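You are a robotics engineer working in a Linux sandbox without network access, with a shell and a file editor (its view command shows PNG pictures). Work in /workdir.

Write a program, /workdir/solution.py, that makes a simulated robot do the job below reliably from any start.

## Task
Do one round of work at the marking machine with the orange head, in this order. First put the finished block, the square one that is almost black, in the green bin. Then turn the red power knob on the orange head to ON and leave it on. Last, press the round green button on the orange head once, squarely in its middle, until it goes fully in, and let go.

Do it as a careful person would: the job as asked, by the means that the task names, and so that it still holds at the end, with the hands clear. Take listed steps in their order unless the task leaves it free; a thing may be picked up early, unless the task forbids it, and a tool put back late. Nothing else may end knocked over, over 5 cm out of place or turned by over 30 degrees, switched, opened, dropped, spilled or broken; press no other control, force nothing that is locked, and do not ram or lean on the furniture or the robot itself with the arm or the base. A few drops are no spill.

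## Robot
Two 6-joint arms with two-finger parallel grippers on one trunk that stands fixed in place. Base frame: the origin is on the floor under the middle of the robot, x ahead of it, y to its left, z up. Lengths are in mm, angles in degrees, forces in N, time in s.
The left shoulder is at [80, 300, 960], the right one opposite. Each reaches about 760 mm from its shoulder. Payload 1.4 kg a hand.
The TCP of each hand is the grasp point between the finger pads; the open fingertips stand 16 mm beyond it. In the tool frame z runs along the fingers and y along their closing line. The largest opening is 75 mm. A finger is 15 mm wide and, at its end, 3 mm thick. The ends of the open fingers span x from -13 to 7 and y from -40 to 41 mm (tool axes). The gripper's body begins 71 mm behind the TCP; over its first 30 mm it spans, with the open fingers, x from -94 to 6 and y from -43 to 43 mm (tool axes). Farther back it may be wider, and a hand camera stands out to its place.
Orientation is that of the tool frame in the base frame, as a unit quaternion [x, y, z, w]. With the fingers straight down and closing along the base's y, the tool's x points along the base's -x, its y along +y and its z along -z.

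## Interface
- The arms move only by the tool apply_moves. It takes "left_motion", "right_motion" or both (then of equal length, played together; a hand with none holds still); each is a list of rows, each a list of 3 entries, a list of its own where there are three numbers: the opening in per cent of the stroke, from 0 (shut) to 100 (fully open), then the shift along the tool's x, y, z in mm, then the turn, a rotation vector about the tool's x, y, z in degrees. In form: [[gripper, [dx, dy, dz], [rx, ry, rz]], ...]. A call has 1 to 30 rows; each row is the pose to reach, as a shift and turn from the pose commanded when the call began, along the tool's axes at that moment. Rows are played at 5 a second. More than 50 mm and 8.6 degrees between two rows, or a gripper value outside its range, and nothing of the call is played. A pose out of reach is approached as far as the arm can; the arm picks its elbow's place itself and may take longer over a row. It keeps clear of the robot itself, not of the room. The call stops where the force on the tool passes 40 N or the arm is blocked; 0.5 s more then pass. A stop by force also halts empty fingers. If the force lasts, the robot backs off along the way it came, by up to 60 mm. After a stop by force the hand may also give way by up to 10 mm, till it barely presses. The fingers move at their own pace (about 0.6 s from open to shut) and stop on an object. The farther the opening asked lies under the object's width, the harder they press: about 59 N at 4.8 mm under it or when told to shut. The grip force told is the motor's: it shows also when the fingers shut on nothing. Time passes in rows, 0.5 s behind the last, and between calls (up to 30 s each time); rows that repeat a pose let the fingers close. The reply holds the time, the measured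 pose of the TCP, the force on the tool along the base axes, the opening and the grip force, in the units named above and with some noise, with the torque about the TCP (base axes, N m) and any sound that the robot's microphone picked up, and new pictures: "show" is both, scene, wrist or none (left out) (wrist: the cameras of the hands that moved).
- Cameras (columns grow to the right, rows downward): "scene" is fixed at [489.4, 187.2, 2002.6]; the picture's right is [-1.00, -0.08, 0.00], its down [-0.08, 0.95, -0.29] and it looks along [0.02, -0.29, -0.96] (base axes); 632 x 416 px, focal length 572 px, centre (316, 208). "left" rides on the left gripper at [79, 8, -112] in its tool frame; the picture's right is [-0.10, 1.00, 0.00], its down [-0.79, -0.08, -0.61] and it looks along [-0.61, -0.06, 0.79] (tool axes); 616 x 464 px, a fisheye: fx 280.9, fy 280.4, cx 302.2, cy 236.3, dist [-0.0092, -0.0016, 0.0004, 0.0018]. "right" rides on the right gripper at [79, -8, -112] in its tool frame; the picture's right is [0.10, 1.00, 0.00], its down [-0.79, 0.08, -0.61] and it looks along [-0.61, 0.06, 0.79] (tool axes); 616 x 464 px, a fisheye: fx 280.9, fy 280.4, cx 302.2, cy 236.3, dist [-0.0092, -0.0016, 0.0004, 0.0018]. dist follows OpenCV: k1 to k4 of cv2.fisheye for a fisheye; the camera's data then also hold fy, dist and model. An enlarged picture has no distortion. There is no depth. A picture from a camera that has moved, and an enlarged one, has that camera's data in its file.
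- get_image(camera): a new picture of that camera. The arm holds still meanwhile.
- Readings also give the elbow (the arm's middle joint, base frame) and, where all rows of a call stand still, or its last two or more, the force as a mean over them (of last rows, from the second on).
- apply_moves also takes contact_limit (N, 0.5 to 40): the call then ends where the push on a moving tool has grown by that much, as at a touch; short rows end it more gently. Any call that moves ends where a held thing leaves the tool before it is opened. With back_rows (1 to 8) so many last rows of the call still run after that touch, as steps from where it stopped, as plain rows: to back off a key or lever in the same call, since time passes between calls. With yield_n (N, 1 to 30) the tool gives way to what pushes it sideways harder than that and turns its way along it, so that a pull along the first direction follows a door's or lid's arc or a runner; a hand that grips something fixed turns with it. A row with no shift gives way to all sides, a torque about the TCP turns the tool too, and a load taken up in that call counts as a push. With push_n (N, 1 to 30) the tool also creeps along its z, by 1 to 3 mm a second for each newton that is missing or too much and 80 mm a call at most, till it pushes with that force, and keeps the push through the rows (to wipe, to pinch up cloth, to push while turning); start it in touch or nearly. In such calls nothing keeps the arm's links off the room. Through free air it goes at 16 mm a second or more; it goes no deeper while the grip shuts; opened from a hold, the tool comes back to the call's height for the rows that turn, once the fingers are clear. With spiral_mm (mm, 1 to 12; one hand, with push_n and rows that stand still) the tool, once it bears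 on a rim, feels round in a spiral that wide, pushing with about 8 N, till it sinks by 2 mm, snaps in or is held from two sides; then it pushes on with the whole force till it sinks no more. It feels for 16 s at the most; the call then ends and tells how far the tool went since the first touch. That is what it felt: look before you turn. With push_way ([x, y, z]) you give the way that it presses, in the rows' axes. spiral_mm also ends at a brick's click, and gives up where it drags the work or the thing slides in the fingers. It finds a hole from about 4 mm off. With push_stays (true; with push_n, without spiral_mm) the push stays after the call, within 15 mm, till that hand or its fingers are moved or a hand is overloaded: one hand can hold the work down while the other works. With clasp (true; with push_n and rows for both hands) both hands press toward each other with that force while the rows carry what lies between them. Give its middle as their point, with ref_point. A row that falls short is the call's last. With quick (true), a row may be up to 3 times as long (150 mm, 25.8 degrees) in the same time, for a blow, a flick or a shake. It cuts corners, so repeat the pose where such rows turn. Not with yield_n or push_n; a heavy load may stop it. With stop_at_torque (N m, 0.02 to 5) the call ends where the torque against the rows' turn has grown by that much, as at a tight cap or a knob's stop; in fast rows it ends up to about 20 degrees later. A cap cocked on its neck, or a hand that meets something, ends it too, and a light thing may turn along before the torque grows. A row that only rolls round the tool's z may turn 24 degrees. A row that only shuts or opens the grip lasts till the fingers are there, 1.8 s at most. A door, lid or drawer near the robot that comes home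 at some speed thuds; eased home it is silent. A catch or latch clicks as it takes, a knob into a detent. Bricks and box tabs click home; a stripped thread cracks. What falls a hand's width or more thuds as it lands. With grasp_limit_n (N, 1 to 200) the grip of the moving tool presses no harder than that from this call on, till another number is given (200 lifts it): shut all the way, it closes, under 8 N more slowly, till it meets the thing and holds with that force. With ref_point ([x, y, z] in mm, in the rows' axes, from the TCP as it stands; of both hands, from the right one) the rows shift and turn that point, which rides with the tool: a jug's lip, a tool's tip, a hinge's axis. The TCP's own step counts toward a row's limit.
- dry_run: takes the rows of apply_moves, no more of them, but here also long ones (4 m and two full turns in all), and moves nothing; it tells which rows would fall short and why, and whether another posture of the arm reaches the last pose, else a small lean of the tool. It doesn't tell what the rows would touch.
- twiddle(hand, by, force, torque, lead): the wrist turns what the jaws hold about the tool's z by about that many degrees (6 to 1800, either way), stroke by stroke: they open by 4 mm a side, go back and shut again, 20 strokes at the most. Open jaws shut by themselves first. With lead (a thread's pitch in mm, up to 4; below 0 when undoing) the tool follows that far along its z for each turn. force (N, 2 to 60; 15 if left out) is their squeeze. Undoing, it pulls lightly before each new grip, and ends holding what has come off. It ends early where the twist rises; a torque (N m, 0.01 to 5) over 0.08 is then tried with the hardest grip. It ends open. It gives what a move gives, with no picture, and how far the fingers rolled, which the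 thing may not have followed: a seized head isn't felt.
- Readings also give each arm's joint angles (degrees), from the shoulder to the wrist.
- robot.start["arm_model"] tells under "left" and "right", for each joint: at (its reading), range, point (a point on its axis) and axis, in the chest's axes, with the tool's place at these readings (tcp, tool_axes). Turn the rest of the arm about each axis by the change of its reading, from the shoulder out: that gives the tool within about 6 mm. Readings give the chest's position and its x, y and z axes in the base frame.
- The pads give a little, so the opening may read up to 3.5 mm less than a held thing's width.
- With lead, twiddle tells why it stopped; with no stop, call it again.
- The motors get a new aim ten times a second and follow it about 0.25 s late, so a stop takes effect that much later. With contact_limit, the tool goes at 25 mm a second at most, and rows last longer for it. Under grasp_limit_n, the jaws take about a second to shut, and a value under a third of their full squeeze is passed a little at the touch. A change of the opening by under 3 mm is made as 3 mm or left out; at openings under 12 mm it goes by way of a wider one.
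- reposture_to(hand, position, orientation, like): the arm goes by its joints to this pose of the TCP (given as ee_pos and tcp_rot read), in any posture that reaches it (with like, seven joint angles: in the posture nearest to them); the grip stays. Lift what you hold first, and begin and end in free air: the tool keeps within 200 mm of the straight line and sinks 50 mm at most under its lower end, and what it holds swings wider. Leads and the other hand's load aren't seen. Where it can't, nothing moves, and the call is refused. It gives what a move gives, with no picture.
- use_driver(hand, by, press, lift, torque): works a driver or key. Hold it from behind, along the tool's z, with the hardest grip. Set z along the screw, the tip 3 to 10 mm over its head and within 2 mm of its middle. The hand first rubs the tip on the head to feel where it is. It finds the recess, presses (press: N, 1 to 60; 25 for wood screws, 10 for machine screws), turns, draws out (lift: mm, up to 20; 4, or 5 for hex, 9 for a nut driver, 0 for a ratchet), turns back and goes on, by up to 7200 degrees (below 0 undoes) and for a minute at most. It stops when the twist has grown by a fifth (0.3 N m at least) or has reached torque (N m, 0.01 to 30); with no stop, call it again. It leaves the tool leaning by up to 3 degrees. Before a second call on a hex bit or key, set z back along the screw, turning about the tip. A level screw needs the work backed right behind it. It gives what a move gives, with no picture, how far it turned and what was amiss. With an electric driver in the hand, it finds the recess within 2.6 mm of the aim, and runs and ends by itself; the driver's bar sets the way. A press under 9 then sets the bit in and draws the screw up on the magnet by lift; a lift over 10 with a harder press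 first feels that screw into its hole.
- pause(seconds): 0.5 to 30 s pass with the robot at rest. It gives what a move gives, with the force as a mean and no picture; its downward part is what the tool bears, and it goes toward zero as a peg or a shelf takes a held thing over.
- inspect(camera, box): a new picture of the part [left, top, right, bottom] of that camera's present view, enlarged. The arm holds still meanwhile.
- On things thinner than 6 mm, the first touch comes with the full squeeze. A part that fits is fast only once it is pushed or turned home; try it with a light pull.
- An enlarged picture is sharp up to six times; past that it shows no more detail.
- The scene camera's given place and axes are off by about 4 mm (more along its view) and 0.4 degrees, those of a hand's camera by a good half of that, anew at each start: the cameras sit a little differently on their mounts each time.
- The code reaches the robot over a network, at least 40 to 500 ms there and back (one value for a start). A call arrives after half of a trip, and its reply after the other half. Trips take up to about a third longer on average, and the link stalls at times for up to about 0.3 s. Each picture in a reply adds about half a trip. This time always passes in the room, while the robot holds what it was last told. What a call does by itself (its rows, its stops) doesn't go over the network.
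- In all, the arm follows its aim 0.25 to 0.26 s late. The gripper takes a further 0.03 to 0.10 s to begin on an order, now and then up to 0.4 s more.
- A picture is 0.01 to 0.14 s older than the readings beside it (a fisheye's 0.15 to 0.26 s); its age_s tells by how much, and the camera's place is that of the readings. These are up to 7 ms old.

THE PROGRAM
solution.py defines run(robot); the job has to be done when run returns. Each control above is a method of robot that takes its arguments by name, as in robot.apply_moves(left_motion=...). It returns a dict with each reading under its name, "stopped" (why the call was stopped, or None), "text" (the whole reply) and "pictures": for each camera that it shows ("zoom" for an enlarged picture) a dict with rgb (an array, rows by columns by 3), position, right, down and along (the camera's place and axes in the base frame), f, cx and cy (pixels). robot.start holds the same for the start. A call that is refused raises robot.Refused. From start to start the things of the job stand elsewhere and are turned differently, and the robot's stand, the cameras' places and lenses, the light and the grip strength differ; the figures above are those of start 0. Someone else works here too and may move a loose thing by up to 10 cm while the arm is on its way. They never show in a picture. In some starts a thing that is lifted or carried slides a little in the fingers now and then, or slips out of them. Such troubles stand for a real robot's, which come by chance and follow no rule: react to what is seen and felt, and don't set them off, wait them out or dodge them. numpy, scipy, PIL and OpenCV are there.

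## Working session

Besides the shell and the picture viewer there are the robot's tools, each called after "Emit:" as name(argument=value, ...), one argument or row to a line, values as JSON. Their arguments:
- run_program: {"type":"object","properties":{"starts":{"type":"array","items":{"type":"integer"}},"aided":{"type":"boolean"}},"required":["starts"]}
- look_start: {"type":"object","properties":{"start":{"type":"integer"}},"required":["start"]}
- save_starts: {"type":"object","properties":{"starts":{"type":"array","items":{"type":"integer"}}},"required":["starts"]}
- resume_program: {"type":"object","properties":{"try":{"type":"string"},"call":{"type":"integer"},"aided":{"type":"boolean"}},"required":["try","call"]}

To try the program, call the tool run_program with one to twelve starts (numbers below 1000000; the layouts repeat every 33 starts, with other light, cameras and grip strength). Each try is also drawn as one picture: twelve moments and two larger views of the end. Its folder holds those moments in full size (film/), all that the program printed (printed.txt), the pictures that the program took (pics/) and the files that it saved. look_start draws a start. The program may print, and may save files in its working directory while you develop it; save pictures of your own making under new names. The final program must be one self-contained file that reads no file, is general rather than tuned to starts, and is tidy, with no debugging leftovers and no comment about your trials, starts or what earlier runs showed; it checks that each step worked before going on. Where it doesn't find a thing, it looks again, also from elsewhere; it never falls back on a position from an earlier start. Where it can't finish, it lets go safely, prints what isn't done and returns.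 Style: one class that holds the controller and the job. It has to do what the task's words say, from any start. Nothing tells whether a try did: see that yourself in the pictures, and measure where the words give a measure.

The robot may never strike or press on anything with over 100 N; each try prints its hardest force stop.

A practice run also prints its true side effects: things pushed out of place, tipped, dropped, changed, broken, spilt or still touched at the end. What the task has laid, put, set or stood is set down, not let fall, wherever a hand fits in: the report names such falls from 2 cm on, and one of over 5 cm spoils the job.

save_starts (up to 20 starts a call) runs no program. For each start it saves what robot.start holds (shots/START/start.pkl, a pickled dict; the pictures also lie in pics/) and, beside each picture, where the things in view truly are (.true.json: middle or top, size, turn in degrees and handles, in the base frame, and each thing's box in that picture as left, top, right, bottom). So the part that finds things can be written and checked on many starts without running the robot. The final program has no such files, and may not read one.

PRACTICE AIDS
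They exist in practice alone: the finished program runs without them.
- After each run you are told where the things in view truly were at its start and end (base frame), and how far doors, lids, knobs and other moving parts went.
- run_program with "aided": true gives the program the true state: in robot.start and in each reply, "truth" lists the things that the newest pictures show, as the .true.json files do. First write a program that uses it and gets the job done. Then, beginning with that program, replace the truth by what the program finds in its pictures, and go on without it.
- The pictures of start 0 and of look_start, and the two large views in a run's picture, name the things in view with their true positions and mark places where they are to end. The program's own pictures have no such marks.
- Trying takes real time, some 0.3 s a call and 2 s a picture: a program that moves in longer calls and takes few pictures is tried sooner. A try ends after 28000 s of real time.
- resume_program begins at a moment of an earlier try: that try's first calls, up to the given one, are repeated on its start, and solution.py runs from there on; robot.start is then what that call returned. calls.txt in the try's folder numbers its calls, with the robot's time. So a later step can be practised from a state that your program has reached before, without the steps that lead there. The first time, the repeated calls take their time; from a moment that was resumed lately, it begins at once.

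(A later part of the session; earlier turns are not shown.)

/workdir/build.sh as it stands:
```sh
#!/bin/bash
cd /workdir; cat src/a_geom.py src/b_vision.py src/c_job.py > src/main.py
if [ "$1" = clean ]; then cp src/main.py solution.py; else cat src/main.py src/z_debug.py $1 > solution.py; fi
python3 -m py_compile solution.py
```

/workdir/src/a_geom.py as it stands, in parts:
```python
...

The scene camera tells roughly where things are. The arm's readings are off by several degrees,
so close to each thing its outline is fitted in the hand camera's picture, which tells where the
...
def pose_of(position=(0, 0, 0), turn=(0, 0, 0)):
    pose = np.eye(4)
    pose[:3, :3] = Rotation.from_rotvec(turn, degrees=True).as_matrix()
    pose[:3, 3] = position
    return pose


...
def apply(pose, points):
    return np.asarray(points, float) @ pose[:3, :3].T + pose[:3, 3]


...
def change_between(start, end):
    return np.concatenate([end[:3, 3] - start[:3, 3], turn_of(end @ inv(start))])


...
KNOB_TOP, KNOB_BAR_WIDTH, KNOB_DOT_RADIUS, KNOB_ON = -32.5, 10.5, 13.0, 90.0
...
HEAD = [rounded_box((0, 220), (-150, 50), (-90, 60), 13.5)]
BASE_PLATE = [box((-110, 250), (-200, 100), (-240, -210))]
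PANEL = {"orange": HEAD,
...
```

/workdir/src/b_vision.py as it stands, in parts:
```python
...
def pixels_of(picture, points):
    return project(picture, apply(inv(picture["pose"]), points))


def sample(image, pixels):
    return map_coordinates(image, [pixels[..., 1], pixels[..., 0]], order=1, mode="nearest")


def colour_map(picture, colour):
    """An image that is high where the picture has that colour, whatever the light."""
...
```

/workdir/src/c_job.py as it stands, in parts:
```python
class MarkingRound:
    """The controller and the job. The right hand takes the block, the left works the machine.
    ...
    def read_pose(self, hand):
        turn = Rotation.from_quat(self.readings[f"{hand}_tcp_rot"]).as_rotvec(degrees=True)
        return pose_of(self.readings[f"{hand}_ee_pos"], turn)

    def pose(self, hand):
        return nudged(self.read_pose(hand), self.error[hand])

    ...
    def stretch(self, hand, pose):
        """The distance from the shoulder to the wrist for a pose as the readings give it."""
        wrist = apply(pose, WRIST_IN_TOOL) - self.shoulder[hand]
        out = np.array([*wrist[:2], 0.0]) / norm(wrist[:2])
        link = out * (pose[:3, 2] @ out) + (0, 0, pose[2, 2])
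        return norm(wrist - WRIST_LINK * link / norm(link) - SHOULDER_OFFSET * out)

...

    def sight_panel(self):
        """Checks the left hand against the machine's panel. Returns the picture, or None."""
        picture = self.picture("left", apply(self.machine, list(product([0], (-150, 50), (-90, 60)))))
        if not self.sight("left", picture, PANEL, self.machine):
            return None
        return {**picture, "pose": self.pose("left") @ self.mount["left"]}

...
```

View /workdir/tmp/a.png

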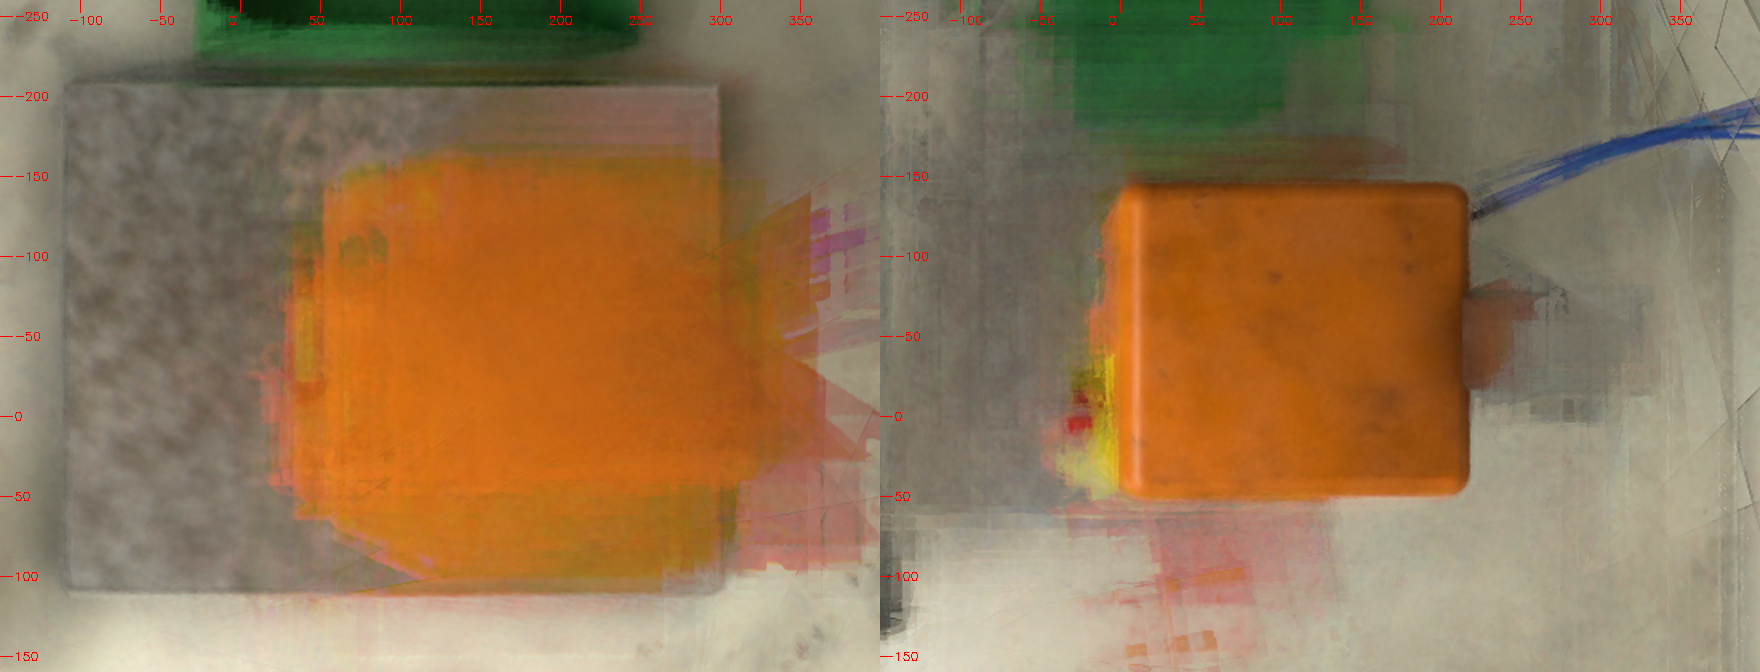

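```bash
cd /workdir && sed -i 's/BASE_PLATE = \[box((-110, 250), (-200, 100)/BASE_PLATE = [box((-110, 300), (-210, 110)/' src/a_geom.py && grep -n "plan_way_in\|carry_to_bin" runs/007_start0/trace.txt | grep -v fit | cut -c1-170 | head -16; sed -n 28,45p runs/007_start0/calls.txt | cut -c1-120
cat > dev/e4.py <<'EOF'

def run(robot):
    def show(tag, r): print(tag, r.get('right_ee_pos'), r.get('stopped'), '|', ' '.join(l for l in r['text'].split('\n') if not l.startswith(('t:', 'left_', 'right_', 'chest'))))
    R = Rotation.from_quat(robot.start['right_tcp_rot']).as_matrix()
    def rows(d, n): return [[0, (R.T @ np.array(d, float) * (k + 1) / n).tolist(), [0, 0, 0]] for k in range(n)]
    show('start', robot.start)
    r = robot.dry_run(right_motion=rows((100, 0, 60), 1)); print(list(r.keys())); show('dry', r)
    show('dry ok', robot.dry_run(right_motion=rows((-50, 0, 0), 1)))
    show('up', robot.apply_moves(right_motion=rows((0, 0, 60), 3)))
    show('far', robot.apply_moves(right_motion=rows((150, 0, 0), 15)))
    show('still', robot.apply_moves(right_motion=rows((0, 0, 0), 5)))
    show('far 3', robot.apply_moves(right_motion=rows((3, 0, 0), 1) * 2))
    show('far 8', robot.apply_moves(right_motion=rows((8, 0, 0), 1) * 2))
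    show('back', robot.apply_moves(right_motion=rows((-50, 0, 0), 5)))
EOF
./build.sh dev/e4.py
```

```text
116:   plan_way_in [ 722.3 -234.4  868.8] tilt 50 h-0 lowest 0 centre fall 6 held [2.4 0.3 5.1] 0.3s
117:#54 t60.7 settle<carry_to_bin<put_block_in_bin r to [ 550.4 -402.4  993.8] miss [ 7.2 -1.6 16.1 -0.5 -2.3  0. ] lead [10.5 -0.3 24.3] F [-7.  2. -8.] g 50.0
118:#55 t62.1 settle<carry_to_bin<put_block_in_bin r to [ 550.4 -402.4  993.8] miss [ 0.7  0.7  2.4  0.   0.  -0.1] lead [ 9.8 -1.  21.9] F [ 2. -2. -2.] g 50.0
119:#56 t65.6 settle<carry_to_bin<put_block_in_bin r to [ 570.5 -234.4  988.8] miss [ -3.2  -3.5 -19.   -1.4   2.9   1.1] lead [13.   2.6 40.9] F [ 5.  0. -4.] g 50.0
120:#57 t67.0 settle<carry_to_bin<put_block_in_bin r to [ 570.5 -234.4  988.8] miss [-0.2 -1.7 -6.9 -0.1  0.6 -0. ] lead [13.2  4.3 47.8] F [ 7.  0. -4.] g 50.0
121:#58 t68.2 settle<carry_to_bin<put_block_in_bin r to [ 570.5 -234.4  988.8] miss [-1.5  1.1 -3.6 -0.4  0.5 -0. ] lead [14.7  3.3 51.5] F [ 4.  0. -5.] g 50.0
125:   plan_way_in [ 720.8 -234.4  869.1] tilt 50 h-0 lowest 0 centre fall 6 held [ 2.1 -0.1  6.2] 0.3s
126:#60 t71.7 settle<carry_to_bin<put_block_in_bin r to [ 677.3 -234.4  989.1] miss [ 1.6  3.8  6.8  0.5 -1.   0. ] lead [11.3 -0.7 44.6] F [-13.  -2. -11.] g 50.0
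127:#61 t72.9 settle<carry_to_bin<put_block_in_bin r to [ 677.3 -234.4  989.1] miss [ 1.5  1.2  5.4  0.2 -0.8 -0.2] lead [ 9.8 -1.9 39.2] F [ 4.  0. -2.] g 50.0
131:   plan_way_in [ 724.7 -234.4  869.2] tilt 50 h-0 lowest 0 centre fall 6 held [ 2.3 -0.2  6. ] 0.3s
28 29.7 s apply_moves
29 30.0 s inspect
30 32.0 s apply_moves
31 33.4 s apply_moves
32 35.4 s apply_moves
33 35.8 s get_image
34 36.2 s inspect
35 37.1 s inspect
36 37.6 s get_image
37 38.1 s inspect
38 40.9 s apply_moves
39 41.2 s get_image
40 41.8 s inspect
41 43.4 s apply_moves
42 43.8 s inspect
43 45.6 s apply_moves
44 46.8 s apply_moves
45 47.2 s inspect
```

Emit:
resume_program(
  try="007_start0",
  call=58,
  aided=true,
)

```text
start 0: the program ran to its end; ended at 79 s after 8 calls; force stops 0; side effects: sample hard is still touched; picture: runs/008_start0/film.png
truly, at the start (base frame, mm): hardened sample middle [573.0, -299.0, 862.0], turned -173.0 degrees; pass bin top [780.0, -220.0, 852.0], turned 90.0 degrees; dot-peen marker power switch middle [656.0, 100.0, 1090.0], turned to 0.0 degrees (shut 0.0, open 90.0); dot-peen marker mark button middle [662.0, 0.0, 1080.0], slid to -0.0 (shut 0.0, open 5.0); annealed sample middle [740.0, -360.0, 862.0], turned 90.0 degrees; pass bin middle [780.0, -220.0, 895.0], turned 90.0 degrees; anvil wipe middle [780.0, 350.0, 853.0], its own corners [[839.0, 268.0, 851.0], [841.0, 274.0, 853.0], [838.0, 275.0, 854.0], [833.0, 272.0, 856.0]], 27% lying open; dot-peen marker stylus carriage middle [710.0, 50.0, 969.0], slid to 0.0 (shut -16.0, open 16.0); aluminium block middle [730.0, 50.0, 892.0], turned 90.0 degrees; demagnetiser power switch middle [616.0, 690.0, 898.0], turned to 0.0 degrees (shut 0.0, open 90.0)
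truly, at the end (base frame, mm): hardened sample middle [606.0, -234.0, 1044.0], turned -179.0 degrees; pass bin top [780.0, -220.0, 852.0], turned 90.0 degrees; dot-peen marker power switch middle [656.0, 100.0, 1090.0], turned to 0.0 degrees (shut 0.0, open 90.0); dot-peen marker mark button middle [662.0, 0.0, 1080.0], slid to -0.0 (shut 0.0, open 5.0); pass bin middle [780.0, -220.0, 895.0], turned 90.0 degrees; annealed sample middle [740.0, -360.0, 862.0], turned 90.0 degrees; dot-peen marker stylus carriage middle [710.0, 50.0, 969.0], slid to 0.0 (shut -16.0, open 16.0); aluminium block middle [730.0, 50.0, 892.0], turned 90.0 degrees; anvil wipe middle [780.0, 350.0, 853.0], its own corners [[839.0, 268.0, 851.0], [841.0, 274.0, 853.0], [838.0, 275.0, 854.0], [833.0, 272.0, 856.0]], 27% lying open; hardness tester anvil middle [730.0, -650.0, 987.0], slid to 0.0 (shut 0.0, open 28.0); demagnetiser power switch middle [616.0, 690.0, 898.0], turned to 0.0 degrees (shut 0.0, open 90.0)
truly, parts that move: dot-peen marker power switch turns from 0 (shut) to 90 (open) degrees: 0 at the start, 0 to 0 on the way, 0 at the end; dot-peen marker mark button slides from 0 (shut) to 5 (open) mm: -0 at the start, -0 to -0 on the way, -0 at the end; dot-peen marker stylus carriage slides from -16 (shut) to 16 (open) mm: 0 at the start, 0 to 0 on the way, 0 at the end; demagnetiser power switch turns from 0 (shut) to 90 (open) degrees: 0 at the start, 0 to 0 on the way, 0 at the end; hardness tester anvil slides from 0 (shut) to 28 (open) mm: 0 at the start, 0 to 0 on the way, 0 at the end; hardness tester anvil handwheel turns from 0 (shut) to 720 (open) degrees: 0 at the start, 0 to 0 on the way, 0 at the end
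start [579.8, -228.2, 996.1] None | right joints allow a turn about the tool's z of: [110.0, -120.0]
['stopped', 'text', 'right hand would fall short', 'truth', 'pictures']
dry None None | right hand would fall short: row 1 (row 1: the arm is stretched; short by 18.0 mm and 0.0 degrees; no clear posture reaches the last pose from here; it does with the tool turned by [0.0, -15.0, 0.0] degrees about the base axes)
dry ok None None | every row is in reach
up [576.5, -229.1, 1057.4] None | right joints allow a turn about the tool's z of: [110.0, -120.0]
far [655.5, -226.6, 1077.3] None | right hand out of reach, approached as far as the arm can: row 9 (row 9: the arm is stretched; short by 11.0 mm and 0.0 degrees) right joints allow a turn about the tool's z of: [20.0, -30.0]
still [655.6, -226.9, 1080.5] None | right joints allow a turn about the tool's z of: [20.0, -30.0]
far 3 [656.9, -227.0, 1077.9] None | right joints allow a turn about the tool's z of: [110.0, 0.0]
far 8 [656.9, -227.1, 1077.9] None | right hand out of reach, approached as far as the arm can: row 1 (row 1: the arm is stretched; short by 10.0 mm and 0.0 degrees) right joints allow a turn about the tool's z of: [110.0, -120.0]
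back [606.8, -230.9, 1057.3] None | right joints allow a turn about the tool's z of: [110.0, -120.0]
```

```bash
cd /workdir && cat > dev/tr.sh <<'EOF'
#!/bin/bash
# tr.sh run [grep pattern] : a condensed trace
grep -v "fit #.*fit_standing\|fit #.* sight<\|stops so far\|TEXT stopped in" /workdir/runs/$1/trace.txt | sed 's/<put_block_in_bin//; s/<run//; s/<pick_block//; s/<switch_on//; s/  */ /g; s/\[ /[/g; s/ \]/]/g' | cut -c1-170 | grep -E "${2:-.}"
EOF
chmod +x dev/tr.sh; dev/tr.sh 007_start0 | awk '/set_down/{f=1} f' | head -75; for s in 0 6; do dev/tr.sh 007_start$s "check_mount|knob_angle|held|in_bin |TEXT"; done
```

```text
#63 t75.0 settle<set_down r to [682. -234.4 984.2] miss [-3.2 -1. -22. -0.4 2.4 -0.1] lead [13. -0.9 61.2] F [11. 3. -3.] g 50.0
#64 t76.6 settle<set_down r to [682. -234.4 984.2] miss [3.4 -0.1 28.1 0.5 -2.9 0.] lead [9.6 -0.9 33.] F [5. 1. -2.] g 50.0
#65 t78.0 settle<set_down r to [682. -234.4 984.2] miss [-3.3 -0.9 -25.8 -0.1 2.8 0.2] lead [12.9 0. 58.8] F [12. 2. -2.] g 50.0
#66 t79.4 settle<set_down r to [682. -234.4 984.2] miss [3.2 -0.1 10.2 0.1 -1.3 -0.1] lead [9.7 0.1 48.6] F [12. 2. -1.] g 50.0
#67 t81.0 settle<set_down r to [694. -234.4 959.2] miss [-2.7 0. 8.4 0.1 -0.9 -0.] lead [12.4 0.1 40.1] F [2. 0. -3.] g 50.0
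#68 t82.3 settle<set_down r to [694. -234.4 959.2] miss [-0.4 -1.1 1.6 -0. -0. -0.1] lead [12.9 1.2 38.5] F [2. 1. -3.] g 50.0
#69 t84.0 settle<set_down r to [706.4 -234.4 929.2] miss [-4.2 0.4 -6.9 0. 1.4 0.1] lead [17.1 0.7 45.4] F [-5. -0. -5.] g 50.0
#70 t85.2 settle<set_down r to [706.4 -234.4 929.2] miss [3.3 1.2 5.5 0.2 -0.9 0.] lead [13.8 -0.5 39.8] F [-9. -1. -6.] g 50.0
#71 t86.4 settle<set_down r to [706.4 -234.4 929.2] miss [-1.4 0. -17.7 -0.1 1.4 0.1] lead [15.2 -0.5 57.5] F [8. 2. -4.] g 50.0
#72 t87.8 settle<set_down r to [706.4 -234.4 929.2] miss [3.2 0.5 5.7 -0. -1. -0.1] lead [12. -1. 51.8] F [9. 2. -4.] g 50.0
#73 t89.5 settle<set_down r to [716.5 -234.4 899.2] miss [-3.1 0.6 16.3 0.2 -0.9 0.] lead [15.1 -1.6 35.4] F [-7. -1. -4.] g 50.0
#74 t90.9 settle<set_down r to [716.5 -234.4 899.2] miss [-2.1 0.1 -10. -0.1 0.9 0.] lead [17.2 -1.7 45.4] F [-11. -2. -5.] g 50.0
#75 t92.2 settle<set_down r to [716.5 -234.4 899.2] miss [2.7 0.2 -0.4 0.1 -0.4 -0.] lead [14.5 -2. 45.8] F [10. 2. -3.] g 50.0
#76 t93.4 settle<set_down r to [716.5 -234.4 899.2] miss [-2.6 -0.2 -10.1 -0.1 1.4 0.] lead [17.1 -1.8 55.8] F [-6. -1. -6.] g 50.0
#77 t94.8 settle<set_down r to [724.7 -234.4 869.2] miss [0.4 0.2 19.9 0.1 -1.5 -0.3] lead [16.7 -2. 35.9] F [-8. -0. -5.] g 50.0
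#78 t96.2 settle<set_down r to [724.7 -234.4 869.2] miss [2.8 -1.1 0.4 0.1 -1. -0.] lead [14. -0.9 35.5] F [-12. -2. -5.] g 50.0
#79 t97.3 settle<set_down r to [724.7 -234.4 869.2] miss [0.9 -0.6 0. -0. -0.3 0.2] lead [13.1 -0.3 35.4] F [-11. -2. -5.] g 50.0
#81 t100.9 travel<set_down r to [682. -234.4 994.2] miss [0.4 -3.9 4.1 0. -0.6 0.1] lead [-3.1 1.6 9.4] F [-11. -2. -5.] g 59.9
#83 t105.8 travel<stand_back<withdraw_right_hand r to [390. -330. 1060.] miss [1.7 2.5 -4.5 -0.4 0.3 -0.2] lead [-4.4 -0.3 2.8] F [4. 0. 2.] g 74.7
 find_block_in_bin True
#85 t108.1 travel l to [396.1 299.6 975.6] miss [-2.8 0.3 -6.3 0. 1. 0.1] lead [2.7 -0.3 6.2] F [0. 0. -2.] g 75.1
#86 t110.0 travel<stand_back l to [390. 330. 1060.] miss [1.5 -0.1 2.4 0.2 0.2 -0.1] lead [1.2 -0.2 3.8] F [-1. -2. -3.] g 75.1
 fit #87 check_mount dark 0.95 [0.1 0.4 3.6 0. 0. 0.]
#88 t113.9 travel<read_knob l to [551.8 78.3 1121.1] miss [-1.1 1.1 2.7 -0.6 -1. -0.] lead [2.3 -1.3 1.1] F [-1. 1. 0.] g 75.1
 sight 0.89 error [-16.1 -0.7 3.5 2. -0.5 -0.1] at [534.6 78.7 1127.3]
 knob_angle -0.51
#91 t118.1 settle<close_in<turn_knob l to [589.4 98.1 1086.1] miss [-1.8 -1.6 -1.2 0.3 -0. 0.] lead [3.9 0.3 0.9] F [-4. 2. -0.] g 45.9
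 sight 0.79 error [-17.6 -3.2 1.6 2.1 -1.1 -0.3] at [586. 94. 1083.]
#93 t120.0 settle<close_in<turn_knob l to [606.4 98. 1086.1] miss [0.3 -0.6 4.4 -0.2 -0.8 -0.] lead [3.5 0.9 -3.5] F [-5. 1. -1.] g 45.9
#94 t121.3 settle<close_in<turn_knob l to [606.4 98. 1086.1] miss [0.5 0.5 1.1 -0.2 0.2 0.] lead [3. 0.3 -4.7] F [-5. 2. -1.] g 45.9
 sight 0.72 error [-16.8 -2.3 1.9 2. -1.3 -0.8] at [607.7 99.5 1087.6]
#96 t123.3 settle<turn_knob l to [631.4 97.9 1086.1] miss [-0.1 -1.6 0.2 -0.1 0.2 -0.] lead [3.1 1.9 -4.8] F [-6. 2. 0.] g 45.9
#97 t124.5 settle<turn_knob l to [631.4 97.9 1086.1] miss [0.7 -0.4 1.3 -0. -0. -0.1] lead [2.4 2.4 -6.1] F [-2. 0. 0.] g 45.9
#98 t125.8 settle<turn_knob l to [631.4 97.9 1086.1] miss [1.2 0.4 1.9 -0.1 -0.2 -0.1] lead [1.2 2. -8.] F [0. -1. 0.] g 45.9
#99 t127.0 settle<turn_knob l to [631.4 97.9 1086.1] miss [0.2 0.3 -0. -0.1 -0.2 0.3] lead [1.1 1.7 -8.] F [-1. -0. 1.] g 45.9
 TEXT heard: click
#103 t137.2 travel<turn_knob l to [577. 100. 1087.6] miss [4.7 -1. -13.2 1.1 1.3 0.1] lead [-4. 1.1 3.7] F [4. -3. -0.] g 45.9
#104 t141.4 travel<read_knob l to [551.8 78.3 1121.1] miss [-2.9 -1.3 1.9 0.4 -0.5 0.1] lead [-1.1 2.5 1.8] F [3. -1. 0.] g 45.9
 sight 0.81 error [-17.1 -4.2 3.1 2.1 -0.8 -0.2] at [548.6 75. 1124.2]
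 knob_angle 85.37
#107 t146.1 settle<close_in<press_button l to [592.5 -1.9 1076.1] miss [-3.8 5. 2.2 0.3 0.2 -0.1] lead [2.7 -2.4 -0.5] F [-4. 4. -1.] g 0.0
#108 t147.3 settle<close_in<press_button l to [592.5 -1.9 1076.1] miss [0. 0.2 0. -0.1 -0.1 0.3] lead [2.6 -2.6 -0.6] F [-4. 4. 0.] g 0.0
 sight 0.57 error [-16.6 -0.7 0.7 2.1 -1. -0.4] at [593. 1.8 1073.7]
#110 t149.4 settle<close_in<press_button l to [614.5 -2. 1076.1] miss [-2. -3.4 4.3 -0.7 -0.7 -0.1] lead [4.6 0.8 -4.8] F [-4. 2. -0.] g 0.0
#111 t150.6 settle<close_in<press_button l to [614.5 -2. 1076.1] miss [1.4 1.1 -0.2 -0.1 -0.1 0.2] lead [3.2 -0.3 -4.6] F [-1. -1. 1.] g 0.0
#112 t151.8 settle<close_in<press_button l to [614.5 -2. 1076.1] miss [1.3 0.8 -0.6 -0.1 -0.1 0.2] lead [1.9 -1.1 -3.9] F [-8. 5. -2.] g 0.0
#113 t152.9 settle<close_in<press_button l to [614.5 -2. 1076.1] miss [0.6 -0.8 -0.4 -0. -0.1 -0.1] lead [1.3 -0.3 -3.5] F [-2. 1. -0.] g 0.0
 sight 0.66 error [-16.7 -3.1 0.3 2. -1.1 -0.2] at [615. -5.2 1075.3]
#115 t154.9 settle<close_in<press_button l to [626.5 -2.1 1076.1] miss [-2.2 -0.6 0.6 -0.1 0. -0.1] lead [3.5 0.3 -4.1] F [-5. 3. -1.] g 0.0
#116 t156.1 settle<close_in<press_button l to [626.5 -2.1 1076.1] miss [0.3 -0.1 0.8 -0. 0. -0.2] lead [3.2 0.4 -4.9] F [-4. 3. -0.] g 0.0
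 sight 0.61 error [-16.7 -4.4 -0.1 2. -1.4 0.1] at [626.8 -3.5 1076.6]
#118 t158.0 settle<press_button l to [628.5 -2.1 1076.1] miss [0.4 -0.4 -0.8 0.4 0.4 0.3] lead [2.8 0.8 -4.2] F [-5. 4. -1.] g 0.0
 TEXT heard: click
 sight 0.59 error [-18.4 -4.7 2. 2.2 -0.3 -0.3] at [636. -2.8 1077.]
#122 t166.4 settle<press_button l to [572.5 -1.8 1076.1] miss [28.7 1.1 -10.6 -2.5 -2.1 -2.7] lead [-34.7 -0.2 6.8] F [5. -4. -0.] g 0.0
#123 t168.1 settle<press_button l to [572.5 -1.8 1076.1] miss [-0.3 -1.8 1.8 -0.8 -0.8 -0.5] lead [-34.4 1.6 5.1] F [4. -3. -0.] g 0.0
#124 t169.9 travel<read_knob<press_button l to [551.8 78.3 1121.1] miss [-1.9 -1.3 3.5 -0. 0. 0.2] lead [-32.5 2.8 1.6] F [3. -2. 1.] g 0.0
 sight 0.82 error [-17.5 -4.1 2.7 2.1 -0.7 -0.1] at [550.8 77.6 1125.3]
 knob_angle 85.05
#126 t173.9 travel<stand_back<press_button l to [390. 330. 1060.] miss [-3. 2.3 1. 0.5 0. 0.2] lead [-29.5 0.5 0.7] F [-4. -2. -3.] g 0.0
 fit #8 check_mount<reach_for_block dark 0.81 [-1.6 1.2 2.8 0. 0. 0.]
 find_block_in_bin None
 find_block_in_bin None
 plan_way_in [722.3 -234.4 868.8] tilt 50 h-0 lowest 0 centre fall 6 held [2.4 0.3 5.1] 0.3s
 fit #59 sight_held_block<sight_bin<carry_to_bin dark 0.98 [-0.4 -0.4 1.1 0.2 0.5 0.1]
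 plan_way_in [720.8 -234.4 869.1] tilt 50 h-0 lowest 0 centre fall 6 held [2.1 -0.1 6.2] 0.3s
 fit #62 sight_held_block<sight_bin<carry_to_bin dark 0.99 [0.3 -0. -0.2 0. -0.1 -0.1]
 plan_way_in [724.7 -234.4 869.2] tilt 50 h-0 lowest 0 centre fall 6 held [2.3 -0.2 6.] 0.3s
 find_block_in_bin True
 fit #87 check_mount dark 0.95 [0.1 0.4 3.6 0. 0. 0.]
 knob_angle -0.51
 TEXT heard: click
 knob_angle 85.37
 TEXT heard: click
 knob_angle 85.05
 fit #8 check_mount<reach_for_block dark 0.80 [-1.1 -0.9 -1.6 0. 0. 0.]
 plan_way_in [735.7 -162.4 876.9] tilt 56 h1 lowest 0 centre fall 8 held [0.9 -0.9 6.] 0.3s
 STOP stopped in row 5 (right hand): the held thing left the tool; the commanded pose is now the measured one
 find_block_in_bin None
 plan_way_in [735.2 -162.4 876.7] tilt 54 h1 lowest -0 centre fall 7 held [1.9 0.2 5.4] 0.3s
 fit #59 sight_held_block<sight_bin<carry_to_bin dark 0.96 [-0.3 -0.4 0.7 0.2 0.5 0.4]
 plan_way_in [737.7 -162.3 877.4] tilt 56 h1 lowest 0 centre fall 8 held [1.6 -0.2 6.1] 0.3s
 fit #65 sight_held_block<sight_bin<carry_to_bin dark 0.96 [-0. 0. 0.1 -0. -0.1 -0.]
 plan_way_in [738.3 -162.3 877.4] tilt 56 h1 lowest -0 centre fall 8 held [1.6 -0.2 6.2] 0.4s
 find_block_in_bin True
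 fit #93 check_mount dark 0.77 [-3.9 -0.3 -0.2 0. 0. 0.]
 knob_angle 0.47
 TEXT heard: click
 knob_angle 86.02
 TEXT heard: click
 knob_angle 85.58
```

```bash
cd /workdir && cat > dev/lib.py <<'EOF'
import sys,pickle,json,time; sys.path.insert(0,'dev')
exec(open('src/a_geom.py').read()+open('src/b_vision.py').read()+open('src/c_job.py').read())
np.set_printoptions(suppress=True,precision=1,linewidth=200)
def load(run):
    D=pickle.load(open(f'runs/{run}/log.pkl','rb')); return D['start'],[e for e in D['log'] if e['kind']=='call'],D['log']
def state(run,n):
    """a MarkingRound as it was after call n"""
    start,C,_=load(run); m=MarkingRound(SimpleNamespace(start=start)); e=C[n-1]
    m.readings.update(e['readings']); m.error={h:v.copy() for h,v in e['err'].items()}; m.mount=dict(e['mount']); m.machine,m.bin,m.block,m.held=e['things']
    return m,e
EOF
python3 - <<'EOF'
exec(open('dev/lib.py').read())
start,C,L=load('007_start0'); m=MarkingRound(SimpleNamespace(start=start)); aim=m.aim['right']
for n,e in enumerate(C,1):
    m.readings.update(e['readings'])
    if e['control']=='apply_moves' and 'right_motion' in e['args']:
        r=e['args']['right_motion'][-1]; aim=aim@pose_of(r[1],r[2])
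        if 58<=n<=81: print(n,'cmd %.1f read %.1f'%(m.stretch('right',aim),m.stretch('right',m.read_pose('right'))),change_between(m.read_pose('right'),aim),m.readings['right_joint angles'])
# dot triangulation
for run in ('007_start0','007_start6'):
    start,C,L=load(run)
    for n,e in enumerate(C,1):
        if e['control']=='inspect' and e['args']['camera']=='left' and 'sight_panel' in e['who'] and n<len(C):
            m,_=state(run,n); m.error['left']=C[n]['err']['left']; p={**e['reply']['pictures']['zoom'],'pose':m.pose('left')@m.mount['left']}
            g=np.stack(np.meshgrid([KNOB_TOP],np.arange(-22,22,.25),np.arange(-22,22,.25)),-1).reshape(-1,3)
            w=sample(colour_map(p,'white'),pixels_of(p,apply(m.machine,g))); k=(w>0.5)&(norm(g[:,1:],axis=1)<19)
            print(run,n,'eye',apply(inv(m.machine),p['pose'][:3,3]),'dot',g[k].mean(0) if k.any() else None,k.sum()/16)
EOF
python3 dev/show.py 007_start0 tmp/a.png 3 1 105 109 117
```

```text
58 cmd 421.5 read 414.9 [14.7  3.3 51.5  1.6 -8.3 -0.3] [10.2, 21.8, 0.0, 86.8, 21.3, 98.2, 3.5]
60 cmd 512.5 read 511.0 [11.3 -0.7 44.6  1.1 -7.3 -0.4] [8.6, 54.2, 0.0, 31.0, 43.1, 97.0, 3.8]
61 cmd 511.5 read 511.0 [ 9.8 -1.9 39.2  0.9 -6.5 -0.3] [8.3, 54.4, 0.0, 30.8, 43.3, 97.0, 3.6]
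63 cmd 508.1 read 505.8 [13.  -0.9 61.2  1.3 -8.9 -0.1] [7.9, 54.3, 0.0, 37.1, 39.8, 96.8, 3.5]
64 cmd 512.0 read 511.7 [ 9.6 -0.9 33.   0.7 -5.9 -0.2] [7.8, 53.8, 0.0, 29.7, 42.2, 96.7, 3.5]
65 cmd 507.3 read 505.5 [12.9  0.  58.8  0.9 -8.7 -0.3] [7.8, 54.3, 0.0, 37.8, 39.3, 96.6, 3.5]
66 cmd 511.8 read 510.2 [ 9.7  0.1 48.6  0.8 -7.4 -0.3] [7.9, 54.5, 0.0, 31.5, 41.5, 96.8, 3.3]
67 cmd 508.0 read 505.9 [12.4  0.1 40.1  0.8 -6.5 -0.3] [7.8, 54.7, 0.0, 37.2, 36.0, 96.7, 3.4]
68 cmd 510.2 read 508.7 [12.9  1.2 38.5  0.8 -6.5 -0.2] [7.7, 56.9, 0.0, 34.2, 37.6, 96.7, 3.4]
69 cmd 509.3 read 508.4 [17.1  0.7 45.4  0.8 -7.9 -0.2] [7.6, 60.9, 0.0, 34.5, 34.7, 96.3, 3.4]
70 cmd 510.5 read 510.6 [13.8 -0.5 39.8  0.6 -7.  -0.3] [7.6, 61.6, 0.0, 31.7, 34.4, 96.6, 3.3]
71 cmd 508.7 read 507.6 [15.2 -0.5 57.5  0.8 -8.3 -0.4] [7.6, 61.8, 0.0, 35.4, 32.9, 96.5, 3.2]
72 cmd 511.5 read 510.2 [12.  -1.  51.8  0.8 -7.4 -0.3] [7.6, 61.4, 0.0, 32.1, 34.2, 96.8, 3.2]
73 cmd 508.6 read 508.0 [15.1 -1.6 35.4  0.7 -6.5 -0.3] [7.5, 62.0, 0.0, 35.4, 30.3, 96.4, 3.2]
74 cmd 509.6 read 508.6 [17.2 -1.7 45.4  0.8 -7.4 -0.3] [7.5, 65.4, 0.0, 33.7, 30.6, 96.4, 3.2]
75 cmd 511.3 read 510.8 [14.5 -2.  45.8  0.7 -7.  -0.3] [7.4, 66.1, 0.0, 30.8, 31.5, 96.4, 3.2]
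76 cmd 510.2 read 509.8 [17.1 -1.8 55.8  0.8 -8.4 -0.3] [7.4, 65.8, 0.0, 32.6, 31.6, 96.4, 3.2]
77 cmd 509.5 read 509.4 [16.7 -2.  35.9  0.6 -6.8 -0.1] [7.3, 66.5, 0.0, 33.1, 27.5, 96.4, 3.1]
78 cmd 509.4 read 509.1 [14.  -0.9 35.5  0.6 -5.8 -0.1] [7.2, 68.3, 0.0, 33.7, 25.6, 96.2, 2.9]
79 cmd 510.5 read 510.0 [13.1 -0.3 35.4  0.6 -5.5 -0.3] [7.2, 68.7, 0.0, 32.4, 27.2, 96.1, 2.8]
80 cmd 510.5 read 511.3 [-0.5 -2.  13.5  0.1 -0.9 -0.2] [7.2, 68.8, 0.0, 30.4, 24.6, 96.2, 2.8]
81 cmd 512.5 read 511.7 [-3.1  1.6  9.4  0.1 -0.3 -0.3] [7.5, 54.7, 0.0, 29.9, 43.5, 96.4, 3.1]
007_start0 89 eye [-234.5   -9.1  -40.6] dot [-32.5   0.2  14.3] 26.8125
007_start0 92 eye [-184.4    4.2  -83.6] dot [-32.5  -0.3  14.7] 36.625
007_start0 95 eye [-163.6    9.4  -77.9] dot [-32.5   0.6  14.5] 37.0625
007_start0 105 eye [-222.8  -15.7  -41. ] dot [-32.5 -13.4   1.1] 26.4375
007_start0 109 eye [-177.4  -88.3  -92.4] dot [-32.5  -0.    1. ] 278.3125
007_start0 114 eye [-155.8  -95.4  -90.4] dot [-32.5  -0.2   1.4] 324.75
007_start0 117 eye [-143.8  -93.5  -89.2] dot [-32.5  -0.1   1.3] 342.4375
007_start0 121 eye [-141.1  -93.1  -79.1] dot [-32.5   0.2   0.9] 335.5
007_start0 125 eye [-219.9  -13.2  -40.9] dot [-32.5 -13.4   1.1] 27.0625
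007_start6 95 eye [-233.6  -11.   -30.4] dot [-32.5  -0.1  13.9] 24.5625
007_start6 100 eye [-185.4    7.6  -77.2] dot [-32.5  -0.   14.6] 29.6875
007_start6 102 eye [-169.3    9.4  -77.9] dot [-32.5  -0.   14.7] 29.75
007_start6 109 eye [-223.   -14.9  -39.7] dot [-32.5 -13.5   1. ] 23.3125
007_start6 113 eye [-181.3  -86.3  -87.9] dot [-32.5 -11.6   1.3] 48.8125
007_start6 116 eye [-159.6  -97.   -90.3] dot [-32.5  -0.    1. ] 270.5
007_start6 122 eye [-147.2  -91.4  -90.4] dot [-32.5  -0.1   1.1] 296.6875
007_start6 128 eye [-142.5  -96.   -73. ] dot [-32.5   1.2   0.5] 275.0625
007_start6 132 eye [-224.3  -13.2  -39. ] dot [-32.5 -13.6   1. ] 23.125
```

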